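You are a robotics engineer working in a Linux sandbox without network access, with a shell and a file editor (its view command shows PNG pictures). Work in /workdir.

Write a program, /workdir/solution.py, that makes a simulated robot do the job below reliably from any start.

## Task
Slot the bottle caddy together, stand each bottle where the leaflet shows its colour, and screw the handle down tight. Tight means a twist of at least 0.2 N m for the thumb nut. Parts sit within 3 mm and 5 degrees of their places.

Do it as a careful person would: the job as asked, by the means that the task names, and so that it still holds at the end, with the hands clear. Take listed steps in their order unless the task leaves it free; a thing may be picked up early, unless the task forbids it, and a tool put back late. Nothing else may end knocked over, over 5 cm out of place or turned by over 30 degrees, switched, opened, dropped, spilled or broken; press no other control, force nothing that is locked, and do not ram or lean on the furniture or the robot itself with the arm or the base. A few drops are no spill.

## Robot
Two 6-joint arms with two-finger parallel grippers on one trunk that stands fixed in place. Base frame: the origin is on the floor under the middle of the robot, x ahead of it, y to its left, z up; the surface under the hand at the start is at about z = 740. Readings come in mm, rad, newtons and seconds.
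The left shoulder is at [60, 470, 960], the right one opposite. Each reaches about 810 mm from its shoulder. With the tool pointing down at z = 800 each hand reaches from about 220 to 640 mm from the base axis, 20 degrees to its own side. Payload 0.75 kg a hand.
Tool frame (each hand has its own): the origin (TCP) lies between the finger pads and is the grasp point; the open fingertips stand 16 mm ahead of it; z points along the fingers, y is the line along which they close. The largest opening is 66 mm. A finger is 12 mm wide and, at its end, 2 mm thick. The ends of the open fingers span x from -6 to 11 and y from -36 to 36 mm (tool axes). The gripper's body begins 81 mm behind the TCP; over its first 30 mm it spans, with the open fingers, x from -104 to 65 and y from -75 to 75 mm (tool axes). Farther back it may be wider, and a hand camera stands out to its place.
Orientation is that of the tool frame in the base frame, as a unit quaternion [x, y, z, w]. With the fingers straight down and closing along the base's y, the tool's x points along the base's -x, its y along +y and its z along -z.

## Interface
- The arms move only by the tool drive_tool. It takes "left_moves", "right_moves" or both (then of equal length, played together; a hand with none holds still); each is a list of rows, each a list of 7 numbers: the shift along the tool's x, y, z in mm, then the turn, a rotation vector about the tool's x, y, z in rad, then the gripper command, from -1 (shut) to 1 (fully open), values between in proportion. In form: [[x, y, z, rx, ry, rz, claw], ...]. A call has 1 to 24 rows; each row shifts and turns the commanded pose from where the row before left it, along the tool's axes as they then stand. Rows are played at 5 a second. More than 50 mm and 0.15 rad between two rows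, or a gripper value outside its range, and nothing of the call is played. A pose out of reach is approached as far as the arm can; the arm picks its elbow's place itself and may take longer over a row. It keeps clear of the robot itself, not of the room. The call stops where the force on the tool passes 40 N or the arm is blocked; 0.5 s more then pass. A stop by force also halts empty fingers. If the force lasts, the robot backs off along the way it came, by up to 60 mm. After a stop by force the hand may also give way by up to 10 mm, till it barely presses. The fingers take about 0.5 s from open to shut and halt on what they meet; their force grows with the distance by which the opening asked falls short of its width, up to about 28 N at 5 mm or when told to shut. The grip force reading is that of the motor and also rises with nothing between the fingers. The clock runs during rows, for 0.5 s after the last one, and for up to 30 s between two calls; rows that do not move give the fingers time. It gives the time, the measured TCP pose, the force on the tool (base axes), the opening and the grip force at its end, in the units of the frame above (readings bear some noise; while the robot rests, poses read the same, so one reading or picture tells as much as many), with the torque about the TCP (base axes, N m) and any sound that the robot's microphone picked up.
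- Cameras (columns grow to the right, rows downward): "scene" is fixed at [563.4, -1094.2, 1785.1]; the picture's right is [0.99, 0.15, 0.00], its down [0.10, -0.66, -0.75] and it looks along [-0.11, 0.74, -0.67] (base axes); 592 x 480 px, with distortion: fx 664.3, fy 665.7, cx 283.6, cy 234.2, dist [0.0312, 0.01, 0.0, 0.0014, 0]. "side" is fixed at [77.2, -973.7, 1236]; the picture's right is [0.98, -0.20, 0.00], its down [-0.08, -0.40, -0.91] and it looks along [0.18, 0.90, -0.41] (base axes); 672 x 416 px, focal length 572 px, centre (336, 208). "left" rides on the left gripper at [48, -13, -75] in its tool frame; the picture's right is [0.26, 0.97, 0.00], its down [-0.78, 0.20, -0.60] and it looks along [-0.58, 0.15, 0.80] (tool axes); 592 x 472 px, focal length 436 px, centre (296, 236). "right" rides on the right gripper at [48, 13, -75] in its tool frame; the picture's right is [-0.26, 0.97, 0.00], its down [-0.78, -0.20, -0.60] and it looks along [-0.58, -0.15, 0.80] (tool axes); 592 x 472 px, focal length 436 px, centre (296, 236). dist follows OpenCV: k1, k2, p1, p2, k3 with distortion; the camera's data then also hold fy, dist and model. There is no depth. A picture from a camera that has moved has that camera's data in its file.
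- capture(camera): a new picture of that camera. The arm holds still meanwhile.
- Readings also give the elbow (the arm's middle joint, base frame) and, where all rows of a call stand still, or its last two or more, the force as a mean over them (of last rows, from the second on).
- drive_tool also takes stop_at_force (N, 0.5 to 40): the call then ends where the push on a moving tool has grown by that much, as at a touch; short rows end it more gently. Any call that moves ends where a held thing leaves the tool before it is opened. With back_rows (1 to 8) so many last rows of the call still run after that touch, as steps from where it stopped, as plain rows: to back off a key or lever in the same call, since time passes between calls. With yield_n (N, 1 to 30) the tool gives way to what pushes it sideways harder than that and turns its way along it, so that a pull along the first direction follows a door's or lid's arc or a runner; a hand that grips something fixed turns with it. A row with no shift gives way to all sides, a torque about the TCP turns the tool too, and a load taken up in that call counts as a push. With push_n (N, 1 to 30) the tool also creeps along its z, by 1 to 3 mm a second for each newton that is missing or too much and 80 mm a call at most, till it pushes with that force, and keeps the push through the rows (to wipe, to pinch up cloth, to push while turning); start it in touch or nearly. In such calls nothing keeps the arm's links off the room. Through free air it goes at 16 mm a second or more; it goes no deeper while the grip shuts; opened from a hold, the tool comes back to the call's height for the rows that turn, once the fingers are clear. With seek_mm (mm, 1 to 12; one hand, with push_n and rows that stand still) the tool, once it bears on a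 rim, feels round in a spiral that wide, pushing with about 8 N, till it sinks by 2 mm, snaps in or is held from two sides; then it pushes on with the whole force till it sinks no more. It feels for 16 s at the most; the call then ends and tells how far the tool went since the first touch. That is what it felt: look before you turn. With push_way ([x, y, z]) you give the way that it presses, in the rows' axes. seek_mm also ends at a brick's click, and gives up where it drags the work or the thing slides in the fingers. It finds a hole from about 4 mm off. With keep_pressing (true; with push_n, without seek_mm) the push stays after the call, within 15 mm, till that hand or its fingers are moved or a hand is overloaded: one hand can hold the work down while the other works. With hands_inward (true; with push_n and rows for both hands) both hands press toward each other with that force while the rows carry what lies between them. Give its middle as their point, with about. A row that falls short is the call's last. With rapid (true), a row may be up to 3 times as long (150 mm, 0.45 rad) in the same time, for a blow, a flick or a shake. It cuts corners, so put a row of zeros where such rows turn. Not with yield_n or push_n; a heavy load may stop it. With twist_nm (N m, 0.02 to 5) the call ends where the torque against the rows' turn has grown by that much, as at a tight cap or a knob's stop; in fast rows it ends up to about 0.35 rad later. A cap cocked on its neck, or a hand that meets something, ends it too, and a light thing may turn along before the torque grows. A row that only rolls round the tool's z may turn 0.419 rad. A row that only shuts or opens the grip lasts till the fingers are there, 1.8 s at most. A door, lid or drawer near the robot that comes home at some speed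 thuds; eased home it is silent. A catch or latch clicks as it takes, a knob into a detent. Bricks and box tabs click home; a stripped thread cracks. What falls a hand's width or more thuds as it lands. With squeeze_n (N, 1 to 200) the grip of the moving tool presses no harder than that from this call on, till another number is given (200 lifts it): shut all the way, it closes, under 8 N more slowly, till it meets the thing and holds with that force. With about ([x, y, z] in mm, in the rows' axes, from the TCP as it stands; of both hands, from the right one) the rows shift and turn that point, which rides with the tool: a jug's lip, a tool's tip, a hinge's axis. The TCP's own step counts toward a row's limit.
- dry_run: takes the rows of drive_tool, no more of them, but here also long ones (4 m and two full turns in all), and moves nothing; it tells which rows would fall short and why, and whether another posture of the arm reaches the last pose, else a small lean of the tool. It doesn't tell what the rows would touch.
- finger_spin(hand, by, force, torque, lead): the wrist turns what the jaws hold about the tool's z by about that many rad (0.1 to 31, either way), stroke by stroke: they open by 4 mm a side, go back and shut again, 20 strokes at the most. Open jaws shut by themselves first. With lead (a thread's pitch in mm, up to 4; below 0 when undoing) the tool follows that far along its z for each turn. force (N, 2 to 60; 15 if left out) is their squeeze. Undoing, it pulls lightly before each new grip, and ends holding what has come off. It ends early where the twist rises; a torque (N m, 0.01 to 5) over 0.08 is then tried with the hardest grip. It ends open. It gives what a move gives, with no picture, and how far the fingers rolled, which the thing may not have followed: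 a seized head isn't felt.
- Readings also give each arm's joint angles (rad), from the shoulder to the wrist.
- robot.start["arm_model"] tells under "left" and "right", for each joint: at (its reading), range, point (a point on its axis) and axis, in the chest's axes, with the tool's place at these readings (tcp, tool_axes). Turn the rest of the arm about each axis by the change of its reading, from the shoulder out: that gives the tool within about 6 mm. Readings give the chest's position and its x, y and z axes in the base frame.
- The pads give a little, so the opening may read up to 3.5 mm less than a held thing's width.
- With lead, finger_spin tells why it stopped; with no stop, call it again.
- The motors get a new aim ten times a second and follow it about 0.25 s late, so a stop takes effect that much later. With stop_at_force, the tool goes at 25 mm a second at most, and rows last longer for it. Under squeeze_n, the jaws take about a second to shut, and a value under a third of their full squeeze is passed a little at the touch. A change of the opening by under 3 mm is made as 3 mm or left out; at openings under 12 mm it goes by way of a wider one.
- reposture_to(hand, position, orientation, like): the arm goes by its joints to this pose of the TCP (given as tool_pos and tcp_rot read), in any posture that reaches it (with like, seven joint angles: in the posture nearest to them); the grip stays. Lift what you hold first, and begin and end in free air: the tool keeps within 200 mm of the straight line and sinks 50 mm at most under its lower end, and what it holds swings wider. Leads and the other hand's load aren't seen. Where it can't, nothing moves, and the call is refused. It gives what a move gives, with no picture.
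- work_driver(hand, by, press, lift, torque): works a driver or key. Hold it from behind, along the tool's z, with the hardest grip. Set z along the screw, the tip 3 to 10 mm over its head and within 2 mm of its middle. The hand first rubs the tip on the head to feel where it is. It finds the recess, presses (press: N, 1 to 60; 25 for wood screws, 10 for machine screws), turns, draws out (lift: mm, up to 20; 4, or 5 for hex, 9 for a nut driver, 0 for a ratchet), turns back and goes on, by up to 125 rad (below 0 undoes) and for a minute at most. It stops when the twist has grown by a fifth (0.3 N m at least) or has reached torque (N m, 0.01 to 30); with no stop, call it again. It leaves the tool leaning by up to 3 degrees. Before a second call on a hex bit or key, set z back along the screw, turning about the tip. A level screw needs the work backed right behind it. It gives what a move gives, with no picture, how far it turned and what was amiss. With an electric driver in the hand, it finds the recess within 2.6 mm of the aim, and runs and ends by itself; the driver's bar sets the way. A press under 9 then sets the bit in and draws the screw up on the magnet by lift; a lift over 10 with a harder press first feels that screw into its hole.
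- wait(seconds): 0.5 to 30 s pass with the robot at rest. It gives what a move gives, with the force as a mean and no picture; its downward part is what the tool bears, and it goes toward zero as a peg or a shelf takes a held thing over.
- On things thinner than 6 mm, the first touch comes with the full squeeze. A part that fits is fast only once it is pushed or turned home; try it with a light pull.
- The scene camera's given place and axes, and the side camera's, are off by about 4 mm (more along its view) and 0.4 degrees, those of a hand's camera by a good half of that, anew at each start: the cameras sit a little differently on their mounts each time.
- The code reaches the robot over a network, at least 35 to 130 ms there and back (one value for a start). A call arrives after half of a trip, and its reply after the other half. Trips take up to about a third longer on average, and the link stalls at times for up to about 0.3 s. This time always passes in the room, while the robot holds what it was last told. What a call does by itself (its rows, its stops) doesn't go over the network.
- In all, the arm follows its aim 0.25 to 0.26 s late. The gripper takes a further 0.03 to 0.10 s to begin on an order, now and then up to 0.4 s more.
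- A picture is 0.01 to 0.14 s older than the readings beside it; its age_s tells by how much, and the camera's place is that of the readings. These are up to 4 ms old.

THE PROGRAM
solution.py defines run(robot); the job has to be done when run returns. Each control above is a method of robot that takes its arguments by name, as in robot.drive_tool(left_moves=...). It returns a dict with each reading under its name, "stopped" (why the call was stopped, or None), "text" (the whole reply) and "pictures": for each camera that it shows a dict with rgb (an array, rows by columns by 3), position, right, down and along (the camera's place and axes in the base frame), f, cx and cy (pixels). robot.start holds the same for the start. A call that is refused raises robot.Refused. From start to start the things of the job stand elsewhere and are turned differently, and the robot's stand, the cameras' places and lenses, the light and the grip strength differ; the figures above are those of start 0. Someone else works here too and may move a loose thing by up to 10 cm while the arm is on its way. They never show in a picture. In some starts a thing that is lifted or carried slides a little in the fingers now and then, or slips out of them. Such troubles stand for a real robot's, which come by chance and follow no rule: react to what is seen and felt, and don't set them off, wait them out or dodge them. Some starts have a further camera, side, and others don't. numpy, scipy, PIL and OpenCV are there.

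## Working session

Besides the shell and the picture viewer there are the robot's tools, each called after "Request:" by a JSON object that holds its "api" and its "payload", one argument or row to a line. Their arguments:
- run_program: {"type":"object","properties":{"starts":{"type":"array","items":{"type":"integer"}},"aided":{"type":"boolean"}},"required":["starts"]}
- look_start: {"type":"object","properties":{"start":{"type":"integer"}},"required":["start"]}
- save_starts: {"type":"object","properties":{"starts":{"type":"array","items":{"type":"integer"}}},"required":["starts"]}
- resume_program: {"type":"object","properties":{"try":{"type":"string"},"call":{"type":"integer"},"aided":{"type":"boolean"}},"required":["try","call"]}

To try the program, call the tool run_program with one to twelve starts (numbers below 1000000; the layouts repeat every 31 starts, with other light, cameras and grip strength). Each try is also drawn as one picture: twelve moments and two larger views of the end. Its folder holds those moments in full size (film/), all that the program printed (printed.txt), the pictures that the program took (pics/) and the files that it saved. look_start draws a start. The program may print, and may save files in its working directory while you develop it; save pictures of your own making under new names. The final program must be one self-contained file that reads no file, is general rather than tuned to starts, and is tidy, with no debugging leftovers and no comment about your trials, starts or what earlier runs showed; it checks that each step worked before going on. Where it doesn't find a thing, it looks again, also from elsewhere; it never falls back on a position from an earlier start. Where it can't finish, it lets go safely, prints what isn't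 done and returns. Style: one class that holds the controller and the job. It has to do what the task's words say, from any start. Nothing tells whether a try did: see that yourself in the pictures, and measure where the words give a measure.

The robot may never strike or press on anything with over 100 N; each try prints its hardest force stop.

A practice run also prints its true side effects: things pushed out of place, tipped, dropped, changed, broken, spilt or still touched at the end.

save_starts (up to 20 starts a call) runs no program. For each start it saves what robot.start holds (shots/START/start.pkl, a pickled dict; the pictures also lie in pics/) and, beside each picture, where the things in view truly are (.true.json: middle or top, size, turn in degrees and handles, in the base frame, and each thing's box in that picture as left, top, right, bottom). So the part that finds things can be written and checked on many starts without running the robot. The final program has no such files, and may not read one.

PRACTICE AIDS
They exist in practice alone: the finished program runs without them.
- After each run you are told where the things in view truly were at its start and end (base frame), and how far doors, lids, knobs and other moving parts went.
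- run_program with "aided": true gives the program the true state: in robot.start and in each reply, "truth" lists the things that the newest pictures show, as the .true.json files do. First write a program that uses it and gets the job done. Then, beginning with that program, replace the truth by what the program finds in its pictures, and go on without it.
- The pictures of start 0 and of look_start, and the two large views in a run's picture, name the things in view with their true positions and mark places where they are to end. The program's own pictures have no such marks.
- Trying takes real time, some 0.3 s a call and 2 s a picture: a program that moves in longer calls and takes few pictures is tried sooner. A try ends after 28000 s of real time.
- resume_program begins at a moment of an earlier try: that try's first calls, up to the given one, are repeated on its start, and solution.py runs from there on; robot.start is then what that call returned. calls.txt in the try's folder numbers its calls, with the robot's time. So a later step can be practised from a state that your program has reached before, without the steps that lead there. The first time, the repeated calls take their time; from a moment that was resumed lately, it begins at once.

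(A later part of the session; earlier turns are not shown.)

```bash
cd /workdir; cat src/c_vision.py
```

```text
# ---------------------------------------------------------------- matching shapes to pictures

# Each paint's hue, the spread of that, and its least and most saturation, with the table taken as grey.
PAINTS = {"wood": (-0.98, 0.07, 0.27, 0.62), "brown": (-0.91, 0.12, 0.35, 1.0), "green": (-2.5, 0.35, 0.22, 0.55),
          "brass": (-1.23, 0.08, 0.5, 1.1), "red": (-0.08, 0.12, 0.5, 1.5), "yellow": (-1.43, 0.06, 0.55, 1.5),
          "blue": (2.05, 0.18, 0.35, 1.1), "cider": (-2.18, 0.16, 0.5, 1.5), "bitter": (-0.58, 0.2, 0.28, 1.1),
          "ginger": (-1.25, 0.07, 0.6, 1.1)}
HUES, SATURATIONS, BINS = np.linspace(-np.pi, np.pi, 500), np.linspace(-2.4, 1.2, 64), 8


def project(view, points):
    return points[..., :2] / np.maximum(points[..., 2:], 1) * view.focal + view.centre


def lookup(image, pixels, layer=0):
    """Values at the nearest pixels; the border stands in for all that lies beyond it."""
    rows, columns = image.shape[-2:]
    column, row = (np.clip(pixels[..., k] + 0.5, 0, size - 1).astype(np.int32) for k, size in enumerate((columns, rows)))
    return image.take((row + layer * rows) * columns + column)


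def finger_mask(view, mount, width):
    """The pixels that the hand's own fingers cover, and the picture's border."""
    rows, columns = view.size
    grid = np.stack(np.meshgrid(np.arange(2, columns, 4), np.arange(2, rows, 4)), -1)
    rays = np.c_[(grid.reshape(-1, 2) - view.centre) / view.focal, np.ones(grid.size // 2)] * 200
    covered = False
    for side in (-1, 1):
        eye = pose(y=-side * width / 2) @ mount
        covered = covered | hides(finger_shape(side), carry(eye, rays), eye[:3, 3], 0.9)
    mask = cv2.resize(covered.reshape(grid.shape[:2]).astype(np.uint8), (columns, rows), interpolation=cv2.INTER_NEAREST)
    mask[:4] = mask[-4:] = mask[:, :4] = mask[:, -4:] = 1
    return mask > 0


def develop(view, rgb):
    """Adds to a view its tones, colours, and the quarter pixels to the nearest edge of each direction."""
    view.tone = cv2.GaussianBlur(np.sqrt(rgb.astype(np.float32) + 4) * 16, (0, 0), 0.7)
    smooth = cv2.GaussianBlur(view.tone, (0, 0), 0.8)
    dx, dy = cv2.Sobel(smooth, -1, 1, 0) / 8, cv2.Sobel(smooth, -1, 0, 1) / 8
    xx, yy, xy = (dx * dx).sum(2), (dy * dy).sum(2), (dx * dy).sum(2)
    angle, strength = np.arctan2(2 * xy, xx - yy) / 2, np.sqrt((xx + yy + np.hypot(xx - yy, 2 * xy)) / 2)
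    view.faint = max(1.2, 2.5 * float(np.median(strength)))
    slopes = [(50 * strength * part(angle)).astype(np.int16) for part in (np.cos, np.sin)]
    edges = cv2.Canny(*slopes, 50 * view.faint, 100 * view.faint, L2gradient=True) > 0
    blanks = [~edges | (np.abs(wrap(angle - k * np.pi / BINS, np.pi)) > 0.33) for k in range(BINS)]
    view.distance = np.array([cv2.convertScaleAbs(cv2.distanceTransform(blank.astype(np.uint8), cv2.DIST_L2, 3), alpha=4)
                              for blank in blanks])
    logs = np.log(cv2.GaussianBlur(rgb.astype(np.float32), (0, 0), 1.0) + 4)
    view.chroma, view.lit = (logs[..., ::2] - logs[..., 1:2]).astype(np.float16), np.abs(logs[..., 1] - 4.7) < 0.7
    view.glare = logs.max(2) > np.log(230)


def table_cast(views):
    """The chroma that the grey table has in one camera's pictures."""
    chroma = np.vstack([view.chroma[~view.mask & view.lit][::20] for view in views])
    cast, chroma = np.zeros(2), chroma.astype(float)
    for radius in (0.3, 0.15, 0.08, 0.05, 0.04):
        cast = np.median(chroma[norm(chroma - cast, axis=1) < radius], 0)
    return cast


def tint(view, cast):
    """Gives each pixel its place in the tables of likeness."""
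    red, blue = np.moveaxis(view.chroma - cast, 2, 0)
    hue, saturation = np.searchsorted(HUES[1:], np.arctan2(blue, red)), np.log(np.hypot(red, blue) + 1e-3)
    index = (view.glare, hue, np.searchsorted(SATURATIONS[1:], saturation))
    view.colour = np.ravel_multi_index(index, (2, len(HUES), len(SATURATIONS))).astype(np.uint16)


@cache
def likeness(paint):
    """How much each colour looks like a paint, from 0 to 1; under glare, paints are paler and less red."""
    hue, spread, pale, deep = PAINTS[paint]
    glare, turn = np.arange(2)[:, None, None], wrap(HUES[:, None] - hue)
    faded = (SATURATIONS - SATURATIONS.clip(np.log(pale) - 0.8 * glare, np.log(deep))) / 0.2
    turned = (turn - turn.clip(-0.3 * glare, 0)) / spread
    return np.maximum(np.exp(-0.5 * (faded ** 2 + (turned ** 2 - 1.5).clip(0))), 0.3 * glare).ravel()


def in_sight(view, points, at, blockers):
    """Which points of a thing at a pose (camera frame, as are the blockers') the view can show."""
    points = carry(at, points)
    seen = (points[:, 2] > 20) & ~lookup(view.mask, project(view, points))
    for shape, other, margin in blockers:
        if seen.any():
            back = inv(other)
            seen[seen] = ~hides(shape, carry(back, points[seen]), back[:3, 3], margin)
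    return seen


def edge_samples(view, shape, at, blockers):
    """The visible points of a shape's edges, each with the normal of its plane through the eye."""
    eye = inv(at)[:3, 3]
    points, normals = [shape.points], [unit(np.cross(shape.ways, shape.points - eye))]
    x, y, radius, z, slope = shape.outline.T
    cosine = (radius + slope * (z - eye[2])) / np.hypot(eye[0] - x, eye[1] - y)
    for side in (-1, 1):
        angle = np.arctan2(eye[1] - y, eye[0] - x) + side * np.arccos(np.clip(cosine, -1, 1))
        grazed = np.abs(cosine) < 0.97
        points.append(np.c_[x + radius * np.cos(angle), y + radius * np.sin(angle), z][grazed])
        normals.append(unit(np.c_[np.cos(angle), np.sin(angle), slope])[grazed])
    points, normals = np.vstack(points), np.vstack(normals)
    seen = in_sight(view, points, at, [*blockers, (shape, at, -0.08)])
    return points[seen], normals[seen]


def in_picture(view, points, normals, at):
    """Pixels and picture normals of edge samples, and how a step of the thing moves them along those."""
    placed, across = carry(at, points), (normals @ at[:3, :3].T)[:, :2]
    gain = view.focal / (np.maximum(placed[:, 2], 1) * (norm(across, axis=1) + 1e-6))
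    return project(view, placed), unit(across), np.c_[normals, np.cross(points, normals)] * gain[:, None]


def nearest_edges(view, pixels, across, span):
    """The offset along each normal to the best edge within span, and the trust it deserves."""
    offsets = np.arange(-span - 1, span + 1.1, 0.5)
    profile = 0
    for shift in (-2, 0, 2):
        at = pixels[:, None] + across[:, None] * offsets[:, None] + shift * (across[:, None, ::-1] * [1, -1])
        profile = profile + cv2.remap(view.tone, at.astype(np.float32), None, cv2.INTER_LINEAR,
                                      borderMode=cv2.BORDER_REPLICATE) / 3
    slope, offsets = norm(profile[:, 2:] - profile[:, :-2], axis=2), offsets[1:-1]
    peak = (slope[:, 1:-1] > slope[:, :-2]) & (slope[:, 1:-1] >= slope[:, 2:])
    merit = peak * np.minimum(slope[:, 1:-1], 8 * view.faint) * np.exp(-0.5 * (offsets[1:-1] / (0.6 * span)) ** 2)
    row, best = np.arange(len(pixels)), merit.argmax(1) + 1
    before, top, after = (slope[row, best + k] for k in (-1, 0, 1))
    offset = offsets[best] + 0.5 * np.clip(0.5 * (before - after) / (before - 2 * top + after - 1e-6), -1, 1)
    return offset, np.clip((top / view.faint - 1) / 1.5, 0, 1) * (merit.max(1) > 0)


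def moved_pixels(view, points, at, steps):
    """The pixels of some points after each of many steps from a pose."""
    moves = np.concatenate([at[:3, :3] @ Rotation.from_rotvec(steps[:, 3:]).as_matrix(), carry(at, steps[:, :3])[..., None]], 2)
    x, y, z = moves.swapaxes(0, 1).astype(np.float32) @ np.c_[points, np.ones(len(points))].T.astype(np.float32)
    scale = np.float32(view.focal) / np.maximum(z, 1)
    return np.moveaxis([x * scale + np.float32(view.centre[0]), y * scale + np.float32(view.centre[1])], 0, -1)


def paint_scores(view, paints, at, steps):
    """How well the colours fit after each step: the mean over the paints that are in sight."""
    scores = []
    for name, points in paints:
        pixels = moved_pixels(view, points, at, steps)
        free = ~lookup(view.mask, pixels)
        doubt = 1 + 0.1 * len(points)
        scores.append(((likeness(name)[lookup(view.colour, pixels)] * free).sum(1) + 0.3 * doubt) / (free.sum(1) + doubt))
    return np.mean(scores, 0) if scores else np.full(len(steps), 0.6)


def rough_steps(view, points, normals, paints, at, spread, rng):
    """A few steps from the expected pose, as far as its spread allows, that bring it onto edges."""
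    some = rng.permutation(len(points))[:140]
    _, across, gain = in_picture(view, points[some], normals[some], at)
    bins = np.round(np.arctan2(across[:, 1], across[:, 0]) * BINS / np.pi).astype(np.int32) % BINS
    root = np.linalg.cholesky(spread)
    power, axes = np.linalg.eigh((gain @ root).T @ (gain @ root) / len(some))
    power, root = np.maximum(power, 0), root @ axes
    if power.sum() < 0.5:
        return [np.zeros(6)]
    scale = np.clip(np.sqrt(power.max()) / 3, 1.5, 8)
    cloud = rng.normal(size=(int(min(12000, 60 * np.sqrt(1 + 4 * power / scale ** 2).prod())), 6)) * 1.3
    while True:
        steps = cloud @ root.T
        closeness = (1 / (1 + (np.arange(256) / 4 / scale) ** 2)).astype(np.float32)
        score = (closeness[lookup(view.distance, moved_pixels(view, points[some], at, steps), bins)].mean(1)
                 + 0.5 * paint_scores(view, paints, at, steps) - 0.004 * (cloud ** 2).sum(1))
        best = []
        for candidate in cloud[np.argsort(-score)[:300]]:
            if len(best) < 12 and all(power @ (candidate - kept) ** 2 > scale ** 2 for kept in best):
                best.append(candidate)
        if scale < 1.1:
            return [root @ candidate for candidate in best[:3]]
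        scatter = rng.normal(size=(90, len(best), 6)) * 0.5 / np.sqrt(1 + power / scale ** 2)
        cloud, scale = np.vstack([best, (best + scatter).reshape(-1, 6)]), scale * 0.7


def model_noise(points):
    """The covariance of a match's error that comes from the shape being a little off at these points."""
    gain, extent = adjoint(pose(*points.mean(0))), norm(points.std(0))
    return gain @ np.diag(np.repeat([0.15, max(0.0012, 0.2 / extent)], 3) ** 2) @ gain.T


def refine(view, sampler, at, spread, step):
    """Draws a pose onto the edges near it. Gives the step, what the picture says of it, and the fit."""
    prior = inv(spread)
    for span in (3, 2.5, 2, 2):
        if span != 2.5:
            points, normals = sampler(at @ step_pose(step))
        if len(points) < 12:
            return None
        pixels, across, _ = in_picture(view, points, normals, at @ step_pose(step))
        offset, trust = nearest_edges(view, pixels, across, span)
        found = pixels + across * offset[:, None]
        blur = np.hypot(1, 0.25 * view.focal / carry(at @ step_pose(step), points)[:, 2])
        for _ in range(3):
            pixels, _, gain = in_picture(view, points, normals, at @ step_pose(step))
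            miss, gain = ((found - pixels) * across).sum(1) / blur, gain / blur[:, None]
            weight = trust / (1 + (miss / (0.3 * span)) ** 2)
            information, pull = gain.T @ (gain * weight[:, None]), gain.T @ (weight * miss)
            evidence = pull + information @ step
            step = np.linalg.solve(information + prior, evidence)
    return SimpleNamespace(step=step, information=information, evidence=evidence, fit=weight.mean(), count=len(points),
                           surprise=step @ prior @ step, noise=model_noise(points), points=points, pixels=pixels, weight=weight)


def match(view, shape, at, spread, blockers, rng, sampler=None):
    """The best match of a shape near a pose in the camera's frame, or None if it is out of sight."""
    sampler = sampler or (lambda placed: edge_samples(view, shape, placed, blockers))
    spread = spread + np.diag([1e-4] * 3 + [1e-8] * 3)
    points, normals = sampler(at)
    if len(points) < 16:
        return None
    paints = [(name, probes[in_sight(view, probes, at, blockers)]) for name, probes in shape.paints]
    paints = [(name, probes) for name, probes in paints if len(probes) > 2]
    results = [refine(view, sampler, at, spread, step)
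               for step in rough_steps(view, points, normals, paints, at, spread, rng)]
    results = [result for result in results if result]
    for result in results:
        result.colour = paint_scores(view, paints, at, result.step[None])[0]
        result.merit = result.fit + 0.5 * result.colour - 0.004 * result.surprise
    return max(results, key=lambda result: result.merit, default=None)


def on_level(view, camera, pixels, heights):
    """Where the rays through some pixels meet given heights."""
    rays = np.c_[(pixels - view.centre) / view.focal, np.ones(len(pixels))] @ camera[:3, :3].T
    return camera[:3, 3] + rays * ((heights - camera[2, 3]) / np.minimum(rays[:, 2], -0.01))[:, None]


def unclaimed(view, camera, scenery):
    """A view with all that is already known masked out."""
    mask = np.zeros(view.size, np.uint8)
    for shape, at, _ in scenery:
        for hull in shape.hulls:
            corners = carry(inv(camera) @ at, hull)
            if corners[:, 2].min() > 10:
                cv2.fillConvexPoly(mask, cv2.convexHull(project(view, corners).astype(np.int32)), 1)
    return SimpleNamespace(**{**vars(view), "mask": view.mask | (cv2.dilate(mask, np.ones((7, 7))) > 0)})


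def guesses(view, camera, shape, rest, rng, count=3000):
    """A few places on the table at which the colours of a shape, in a resting pose, fit the picture, each with a score."""
    paints = [(name, carry(rest, probes)) for name, probes in shape.paints]
    paint, probes = paints[0]
    pixels = np.argwhere((likeness(paint) > 0.5)[view.colour] & ~view.mask)[:, ::-1]
    if len(pixels) < 20:
        return []
    probes, steps = rng.choice(probes, count), np.zeros((count, 6))
    steps[:, 5] = 0 if shape.round and not lies(rest) else rng.uniform(-np.pi, np.pi, count)
    steps[:, :3] = (on_level(view, camera, rng.choice(pixels, count), TABLE + probes[:, 2])
                    - Rotation.from_rotvec(steps[:, 3:]).apply(probes))
    steps = steps[(np.abs(steps[:, :2] - [490, 0]) < [320, 680]).all(1)]
    scores = paint_scores(view, paints, inv(camera), steps)
    if len(shape.halo):
        scores -= 0.6 * paint_scores(view, [(paint, carry(rest, shape.halo))], inv(camera), steps)
    found = []
    while len(found) < 4 and scores.max(initial=0) > 0.35:
        best = steps[scores.argmax()]
        found.append((scores.max(), step_pose(best)))
        scores[np.hypot(norm((steps - best)[:, :2], axis=1), 120 * wrap(steps[:, 5] - best[5], np.pi)) < 40] = 0
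    return found


def leaflet_dots(view, camera):
    """The leaflet's pose and the paints of the six caps in its view from above, if they show."""
    paints, centres = [], []
    for paint in BOTTLES.values():
        _, _, stats, middles = cv2.connectedComponentsWithStats((likeness(paint) > 0.25)[view.colour].astype(np.uint8))
        dots = (stats[:, 4] > 5) & (stats[:, 4] < 900) & (stats[:, 4] > 0.5 * stats[:, 2] * stats[:, 3])
        paints, centres = paints + [paint] * dots.sum(), centres + list(middles[dots])
    centres = np.reshape(centres, (-1, 2))
    for left, right in permutations(on_level(view, camera, centres, TABLE + DOTS[0, 2]), 2):
        if abs(norm(left - right) - norm(DOTS[0] - DOTS[2])) < 6 and left[1] > right[1]:
            at = pose(*(left + right) / 2, np.arctan2(right[0] - left[0], left[1] - right[1])) @ pose(*-DOTS[1])
            pixels = project(view, carry(inv(camera) @ at, DOTS))
            gaps = norm(pixels[:, None] - centres, axis=2)
            shown = [paints[index] for index in gaps.argmin(1)]
            if gaps.min(1).max() < 0.2 * norm(pixels[0] - pixels[1]) and all(shown.count(p) == 2 for p in shown):
                return at, shown
    return None
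```

```bash
cd /workdir; cat src/d_filter.py
```

```text
# ---------------------------------------------------------------- grips and reach

def handling(width, opening, weight, pinch, depth, shifts, leans, lift, entry, stops, relay=np.inf, back=55):
    """How a kind of thing is handled.

    The fingers come from back along their axis, and meet it at the height pinch, depth ahead of the TCP.
    It leaves its place by lift, and comes to its seat from entry above. Each stop on the way down has a
    height and the error that is allowed there: sideways, but in height at the last.
    To pass it from hand to hand by way of the table costs relay.
    """
    return SimpleNamespace(**locals())


HANDLING = {
    "middle": handling(6, 18, 0.5, 45, 5, (0, -15, 15, -55, 55), (10, 20, 25, 30), 75, 190, {162: 2, 143: 3, 73: 2, 53: 4, 0: 2.5}),
    "side": handling(6, 18, 0.5, 45, 5, (0, -15, 15, -55, 55, -75, 75), (10, 20, 28, 34, 40), 75, 120,
                     {96: 3, 76: 2, 53: 4, 0: 2.5}),
    "cross": handling(6, 18, 0.5, 45, 5, (-42, -34, -26, 26, 34, 42), (15, 23, 30, 38), 75, 110,
                      {70: 2, 50: 2.5, 20: 4, 0: 2.5}),
    **{kind: handling(29, 48, 3.7, 141, 0, (0,), (15, 25, 33, 45), 35, 155, {72: 3.5, 35: 4, 7: 1.3, 0: 4.5}, 15)
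       for kind in BOTTLES},
    "handle": handling(24, 60, 0.5, 7.5, 11, (0, -25, 25, -50, 50), (10, 20, 30, 40), 35, 45, {29: 1.5, 14: 4, 0: 2.5}, 60),
    "nut": handling(26, 48, 0.4, 9.5, 10.5, (0,), (15, 30, 45, 52), 35, 30, {7: 0.8, 0: 1.3}, 6),
    "frame": handling(12, 44, 0, 125, 0, (0,), (10, 20, 30, 40), 0, 0, {}, back=105),
}
STAGES = (("middle", "side"), ("cross",), (*BOTTLES, "handle", "nut"))
RETREAT, ELBOW_ROOM = 35, 60
# The thread's pitch, and the last joint's angle at either end of a stroke.
PITCH, STROKE = 1.0, 2.7
# Twists as read, the wrist's own friction included: of a nut that is down, of a tight one, and the one to aim at.
SNUG, TIGHT, FIRM = 0.14, 0.24, 0.32


def squared(kind, grip):
    """A grip after the pads have turned a thing that they met askew."""
    skew = 0 if kind in ROUND else wrap(np.arctan2(-grip[0, 1], grip[1, 1]), np.pi)
    return pose(grip[0, 3], 0, grip[2, 3], -skew) @ pose_of(grip[:3, :3], 0) if abs(skew) > 0.1 else grip


def tip_height(tool):
    return carry(tool, finger_shape(1).corners)[:, 2].min()


def grounded(tool):
    """A tool pose with the fingertips down on the table if they are near it, for the deepest hold on a low thing."""
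    gap = tip_height(tool) - TABLE
    return raised(tool, -gap - 0.5) if gap < 6 else tool


@cache
def grips(kind):
    """Tool poses in a thing's frame, as taken and as held, their costs, and the turns that leave the thing as it is.

    Rough grips reach farther but only serve to move a thing on the table.
    """
    how, tools, chosen = HANDLING[kind], [], []
    angles = list(product(how.shifts, np.r_[0, how.leans, np.negative(how.leans)], [0]))
    if kind == "handle":
        angles += product((0, -35, 35, -70, 70), (-50, -40, -28, 28, 40, 50), (-45, -34, -23, -12, 12, 23, 34, 45))
    for shift, lean, skew in angles:
        tool = (pose(shift, 0, how.pinch) @ pointing(skew * DEG, lean * DEG)
                @ pose(-4.5 * abs(np.sin(lean * DEG)), 0, -how.depth))
        tool = raised(tool, max(0, 2.5 - tip_height(tool)))
        if carry(tool, arm_shapes("left")[3].corners)[:, 2].min() > 8:
            tools, chosen = [*tools, tool], [*chosen, (shift, lean, skew)]
    limits = {"nut": (0, 0, 0), "handle": (50, 40, 45)}.get(kind, (np.inf, 40, 0))
    return SimpleNamespace(
        tools=np.array(tools), held=np.array([squared(kind, tool) for tool in tools]),
        costs=np.square(np.divide(chosen, (40, 22, 16))).sum(1), rough=(np.abs(chosen) > limits).any(1),
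        turns=np.array([pose(yaw=yaw * DEG) for yaw in range(0, 360, 15 if kind in ROUND else 180)]))


def strain(root, wrists):
    """What the stretch of an arm costs with its wrist at some places."""
    stretch = norm(wrists - root[:3, 3], axis=-1)
    return ((stretch - 540).clip(0) / 30) ** 2 + 3 * (stretch - 594).clip(0)


def overload(arm, kind, places, setting):
    """What it costs to take a bottle from some poses beyond where the arm can raise it, or to set it down there."""
    excess = (outreach(arm.root, places) - arm.reach).clip(0) * (kind in BOTTLES)
    return (excess / 12) ** 2 if setting else excess / 30


def efforts(arm, kind, places, rise, setting):
    """The strain of holding a thing at each of some poses and higher by rise, with each grip and in each turn."""
    tools, places = grips(kind).held if setting else grips(kind).tools, np.reshape(places, (-1, 4, 4))
    wrists = np.einsum("nij,gtj->ngti", places[:, :3], grips(kind).turns @ tools[:, None] @ [0, 0, -HAND, 1], optimize=True)
    return (strain(arm.root, wrists) + strain(arm.root, wrists + rise * UP)
            + overload(arm, kind, places, setting)[:, None, None])


def rearing(at, slide):
    """The poses of a fallen bottle as it is drawn along by slide, its neck a little raised, and tipped up over its heel."""
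    heel = pose(*at[:2, 3], TABLE - 1, np.arctan2(at[1, 2], at[0, 2]))
    stages = [(0, 90), (0, 80), *((slide, angle) for angle in range(75, -1, -15))]
    poses = np.array([heel @ pose(shift, pitch=angle * DEG) @ pose(-28) for shift, angle in stages])
    return poses @ pose(yaw=heading(inv(poses[0]) @ at))


def awkwardness(q):
    """What a posture costs for being near the joints' limits."""
    room = np.minimum(q - JOINT_LOW, JOINT_HIGH - q)
    return np.inf if room.min() < 0.01 else (((0.35 - np.delete(room, 2)).clip(0) / 0.15) ** 2).sum() + 0.05 * q[3:] @ q[3:]


def tightness(gap):
    return (max(25 - gap, 0) / 9) ** 2 + 7 * max(5 - gap, 0) if gap > 0.5 else np.inf


def crampedness(kind, at, obstacles):
    """What each grip and turn costs for the room that the open hand has with a thing at a pose."""
    hand = [(finger_shape(side), pose(y=side * HANDLING[kind].opening / 2)) for side in (-1, 1)]
    hand += [(arm_shapes("left")[3], np.eye(4)), (arm_shapes("left")[2], pose(z=-HAND, yaw=np.pi / 4))]
    return np.array([[tightness(clearance([(shape, at @ turn @ grip @ local) for shape, local in hand], obstacles, 25))
                      for turn in grips(kind).turns] for grip in grips(kind).held])


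def seat_for(kind, parent, local, entry, stops):
    """A place to put a thing, with the cost of each grip there."""
    return SimpleNamespace(kind=kind, parent=parent, local=local, entry=entry, stops=list(stops.items()),
                           costs=grips(kind).costs[:, None], thing=None)


def spot_for(kind, parent, local):
    """A place outside the caddy to put a thing."""
    return seat_for(kind, parent, local, HANDLING[kind].lift, {24: 1.5, 6: 4, 0: 3} if kind in BOARDS else {12: 8, 0: 8})


# ---------------------------------------------------------------- dragging the frame

# Places and headings on the table are complex numbers here. A chart has a value for each frame of this lattice.
SPACING, TURNING = 20, 10 * DEG
PLACES, WAYS = np.broadcast_arrays((np.arange(270, 660, SPACING)[:, None] + 1j * np.arange(-240, 320, SPACING))[..., None],
                                   np.exp(1j * np.arange(0, np.pi, TURNING)))
PULLS = np.outer((15, 30, 50, 75, 105, 140, 180), np.exp(1j * np.arange(0, 360, 15) * DEG)).ravel()


def level_poses(places, ways):
    places, ways = (np.ravel(each) for each in np.broadcast_arrays(places, ways))
    poses = np.tile(pose(z=TABLE), (len(places), 1, 1))
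    poses[:, :2, 3], poses[:, :2, 0] = np.c_[places.real, places.imag], np.c_[ways.real, ways.imag]
    poses[:, :2, 1] = np.c_[-ways.imag, ways.real]
    return poses


def level(at):
    return complex(*at[:2, 3]), np.exp(1j * heading(at))


def ground_gaps(shape, places, other, at):
    """The signed distance, seen from above, from a shape at each of some places to another one at a pose."""
    points = carry(at, other.feelers[::4])
    local = (points[points[:, 2] < TABLE + 200, :2] - places[:, None, :2, 3]) @ places[:, :2, :2]
    if shape.round:
        return norm(local, axis=2).min(1) - shape.high[0]
    beyond = np.abs(local) - shape.high[:2]
    return (norm(beyond.clip(0), axis=2) + beyond.max(2).clip(None, 0)).min(1)


def wall(end):
    return pose(end * STUD_X, yaw=np.pi / 2)


def dragged(places, ways, pulls):
    """Where frames get to when the wall that they head for is pulled along; the far feet trail."""
    turned = pulls / np.abs(pulls) * np.exp(2j * np.arctan(np.tan(np.angle(ways / pulls) / 2) * np.exp(-np.abs(pulls) / 240)))
    return places + STUD_X * (ways - turned) + pulls, turned


def charted(chart, places, ways):
    """A chart's values between its frames; it repeats in heading."""
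    places = (np.atleast_1d(places) - PLACES.flat[0]) / SPACING
    index = np.broadcast_arrays(places.real.clip(0, chart.shape[0] - 1), places.imag.clip(0, chart.shape[1] - 1),
                                np.angle(ways) / TURNING)
    return map_coordinates(chart, index, order=1, mode="grid-wrap")


def pull_costs(terrain, places, ways):
    """What each pull costs, from charts of the hazards and of each hand's effort to hold the wall."""
    stages = [(places, ways), *(dragged(places, ways, PULLS * part) for part in (1 / 3, 2 / 3, 1))]
    hazards = [charted(terrain.hazards, *stage) for stage in stages]
    effort = np.min([charted(chart, *stages[0]) + charted(chart, *stages[-1]) for chart in terrain.holds], 0) / 2
    return 4 + np.abs(PULLS) / 100 + effort + (np.max(hazards[1:], 0) - hazards[0]).clip(0)


def prospects(terrain, staying):
    """The chart of the least cost of dragging the frame on and then staying, from that of staying."""
    usable = (np.min(terrain.holds, 0) < 40) & (np.tile(terrain.hazards, 2) < 80)
    places, ways = np.tile(PLACES, 2)[usable][:, None], np.dstack([WAYS, -WAYS])[usable][:, None]
    batches = list(zip(np.array_split(places, 10), np.array_split(ways, 10)))
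    costs, chart, going = [pull_costs(terrain, *batch) for batch in batches], staying, np.full(usable.shape, np.inf)
    for _ in range(5):
        going[usable] = np.hstack([(cost + charted(chart, *dragged(*batch, PULLS))).min(1) for cost, batch in zip(costs, batches)])
        chart = np.min([staying, *np.dsplit(going, 2)], 0)
    return chart


def drag_plans(terrain, staying, chart, at, gain=2.0):
    """Series of drags from a pose that gain enough over staying, the best first; a drag is an end and a path."""
    beam, plans, enough = [(0.0, at, [])], [], charted(staying, *level(at))[0] - gain
    for _ in range(5):
        starts = [(spent, level(frame)[0], end * level(frame)[1], end, drags) for spent, frame, drags in beam for end in (-1, 1)]
        spent, places, ways = (np.array([start[k] for start in starts])[:, None] for k in range(3))
        costs, reached = spent + pull_costs(terrain, places, ways), dragged(places, ways, PULLS)

        def best(totals):
            for index, pull in zip(*np.unravel_index(np.argsort(totals, None)[:30], totals.shape)):
                _, place, way, end, drags = starts[index]
                place, way = dragged(place, way, PULLS[pull] * np.linspace(1e-6, 1, 13))
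                yield totals[index, pull], costs[index, pull], [*drags, (end, level_poses(place, end * way))]
        plans += [plan for plan in best(costs + charted(staying, *reached)) if plan[0] < enough]
        beam = [(cost, drags[-1][1][-1], drags) for _, cost, drags in best(costs + charted(chart, *reached))]
    return [drags for _, _, drags in sorted(plans, key=lambda plan: plan[0])]


# ---------------------------------------------------------------- the controller

# Where the left hand looks from (x, y, z, heading and lean in degrees), in rounds; the right one mirrors it.
OUTLOOKS = (((230, 500, 1110, 0, -5), (230, 330, 1120, 0, -5), (270, 200, 1100, -35, 0), (200, 120, 1060, 0, -10),
             (430, 230, 1060, -150, -5), (450, 380, 1080, -55, 0), (420, 380, 1060, 0, 20)),
            ((400, 520, 1080, -25, 15), (380, 250, 1080, 10, 15), (350, 150, 1060, -20, 15), (330, 130, 1060, -70, -5),
             (480, 300, 1070, 170, -15), (520, 480, 1070, -120, -10), (330, 450, 1080, -90, -10)))

# The spreads of an arm's errors: joint offsets, joint drift, the camera's place on the hand, the shoulder's place.
ARM_SPREAD = np.array([[0.02, 0.02, 0.025, 0.045, 0.04, 0.045], [0.0014, 0.0016, 0.002, 0.002, 0.0022, 0.002],
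                       [2.0, 2.0, 3.5, 0.005, 0.005, 0.005], [3.5, 3.5, 2.5, 0.004, 0.005, 0]])
IN_MM = np.array([1, 1, 1, 100, 100, 100])
SLOTTED = np.diag(np.square([1.5, 0.6, 0.8, 0.012, 0.006, 0.005]))
GRIPPED = np.diag(np.square([2.0, 0.25, 2.0, 0.008, 0.04, 0.008]))


def resting(kind, shift, turn, at=np.eye(4)):
    """The covariance of a thing that rests on a level surface, upright or turned as in a pose."""
    gain = adjoint(pose_of(at[:3, :3].T, 0)) * [shift, shift, 0.3, 0.002, 0.002, turn * (kind not in ROUND or lies(at))]
    return gain @ gain.T


def glass_noise(eye, points):
    """The covariance by which a bottle's vague outline may mislead: in distance, and in tilt unless its foot shows."""
    cap = pose(z=HANDLING["cider"].pinch)
    swing = 0.01 if (points[:, 2] < 10).sum() > 8 else 0.15
    gain = np.c_[swing * adjoint(cap)[:, 3:5], np.r_[0.007 * (eye - cap[:3, 3]), 0, 0, 0]]
    return gain @ gain.T


class Caddy:
    """Holds the estimate of the scene, the arm control and the job."""

    def __init__(self, robot):
        self.robot, self.reading = robot, robot.start
        self.rng = np.random.default_rng(1)
        self.covariance = np.diag(np.tile(ARM_SPREAD.ravel(), 2) ** 2)
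        self.arms, self.things = {}, []
        for index, hand in enumerate(HANDS):
            q = self.joints(hand)
            mount = inv(forward(shoulder(hand), q)) @ self.camera_reading(robot.start["pictures"][hand])
            self.arms[hand] = SimpleNamespace(
                slot=ARM_SPREAD.size * index, offset=np.zeros(6), drift=np.zeros(6), drift_at=q, eye=mount,
                root=shoulder(hand), mount=mount, cast=np.zeros(2, np.float32), aim=None, synced=False, came_from=q,
                goal=q, lag=np.zeros(6), stick=np.zeros(6), way=np.zeros(6), claw=1.0, held=None, reach=600,
                way_out=None)
        self.frame, self.stand, self.leaflet = (self.add(kind) for kind in ("frame", "stand", "leaflet"))
        for kind, local in zip(("side", "side", "middle", "cross", "cross"), STAND_SLOTS):
            self.anchor(self.add(kind), self.stand, local, SLOTTED)
        for kind in ("handle", *BOTTLES, *BOTTLES, "nut", "nut"):
            self.add(kind)
        self.cells = self.table = self.site = self.venture = None
        self.seats, self.snags, self.stand_moved = [], [], False

    # ------------------------------------------------------------ readings and the filter

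    def joints(self, hand):
        """The arm's joint angles as read, from both the joints' and the tool's reading."""
        tool = pose_of(Rotation.from_quat(self.reading[f"{hand}_tcp_rot"]).as_matrix(), self.reading[f"{hand}_tool_pos"])
        q = np.delete(self.reading[f"{hand}_joint angles"], 2) * JOINT_SIGNS[hand]
        weights = np.array([1, 1, 1, 200, 200, 200])
        gain = weights[:, None] * (inv(adjoint(tool)) @ joint_twists(shoulder(hand), q))
        return q + np.linalg.solve(gain.T @ gain + 300 ** 2 * np.eye(6),
                                   gain.T @ (weights * step_between(forward(shoulder(hand), q), tool)))

    def width(self, hand):
        return self.reading[f"{hand}_width"]

    @staticmethod
    def camera_reading(picture):
        axes = np.array([picture["right"], picture["down"], picture["along"]]).T
        return pose_of(Rotation.from_matrix(axes).as_matrix(), picture["position"])

    def kinship(self, hand, q):
        return np.exp(-norm((q - self.arms[hand].drift_at) * [1, 1, 1, 0.7, 0.7, 0.3]) / 0.8)

    def error(self, hand, q):
        """True less read joint angles: a lasting offset, and a drift that holds only near the last look."""
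        arm = self.arms[hand]
        return arm.offset + arm.drift * self.kinship(hand, q)

    def true_joints(self, hand, q=None):
        q = self.joints(hand) if q is None else q
        return q + self.error(hand, q)

    def tool(self, hand, q=None):
        return forward(self.arms[hand].root, self.true_joints(hand, q))

    def parts(self, hand):
        return arm_parts(hand, self.arms[hand].root, self.true_joints(hand), self.width(hand))

    def where(self, thing):
        """The pose of a thing, a seat or a hand; None stands for the base."""
        if thing is None or thing in HANDS:
            return self.tool(thing) if thing else np.eye(4)
        return self.where(thing.parent) @ thing.local

    def known(self, *kinds):
        """The things, of these kinds or of all, whose places are known."""
        return [thing for thing in self.things if (thing.kind in kinds or not kinds)
                and not thing.lost and not getattr(thing.parent, "lost", False)]

    def sway(self, thing, q=None):
        """How the state's errors move a thing, or a hand at the reading q: a twist for each."""
        if thing in HANDS:
            arm, gain = self.arms[thing], np.zeros((6, len(self.covariance)))
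            gain[:, arm.slot:arm.slot + 12] = np.tile(joint_twists(arm.root, self.true_joints(thing, q)), 2)
            gain[:, arm.slot + 18:arm.slot + 24] = adjoint(arm.root)
            return gain
        gain = np.zeros((6, len(self.covariance))) if thing.parent is None else self.sway(thing.parent)
        gain[:, thing.slot:thing.slot + 6] = adjoint(self.where(thing))
        return gain

    def drift_to(self, hand, q):
        arm, keep = self.arms[hand], self.kinship(hand, q)
        part = slice(arm.slot + 6, arm.slot + 12)
        self.covariance[part] *= keep
        self.covariance[:, part] *= keep
        self.covariance[part, part] += np.diag((1 - keep ** 2) * ARM_SPREAD[1] ** 2)
        arm.drift, arm.drift_at = arm.drift * keep, q

    def add(self, kind):
        thing = SimpleNamespace(slot=len(self.covariance), kind=kind, shape=shape_of(kind), parent=None, local=None,
                                lost=True, misses=0, home=None)
        self.covariance = np.pad(self.covariance, (0, 6))
        self.things.append(thing)
        return thing

    def anchor(self, thing, parent, local, spread):
        """Sets what a thing rests on or is held by, its pose there, and how unsure that is."""
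        thing.parent, thing.local, thing.lost, thing.misses = parent, local, False, 0
        part = slice(thing.slot, thing.slot + 6)
        self.covariance[part] = self.covariance[:, part] = 0
        self.loosen(thing, spread)

    def loosen(self, thing, spread):
        part = slice(thing.slot, thing.slot + 6)
        self.covariance[part, part] += spread

    def absorb(self, result):
        """Updates the filter with a match; a long step counts for less, as it is only nearly linear."""
        soften = inv(np.eye(6) + result.information @ result.noise * max(1, norm(result.step * IN_MM) / 2.5) ** 3)
        information, evidence = soften @ result.information, soften @ result.evidence
        reach = self.covariance @ result.gain.T
        kalman = reach @ inv(np.eye(6) + information @ result.gain @ reach)
        change = kalman @ evidence
        self.covariance -= kalman @ information @ reach.T
        self.covariance = (self.covariance + self.covariance.T) / 2
        for arm in self.arms.values():
            offset, drift, eye, root = change[arm.slot:arm.slot + ARM_SPREAD.size].reshape(-1, 6)
            arm.offset, arm.drift = arm.offset + offset, arm.drift + drift
            arm.eye, arm.root = arm.eye @ step_pose(eye), arm.root @ step_pose(root)
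        for thing in self.things:
            if thing.local is not None:
                thing.local = thing.local @ step_pose(change[thing.slot:thing.slot + 6])
```

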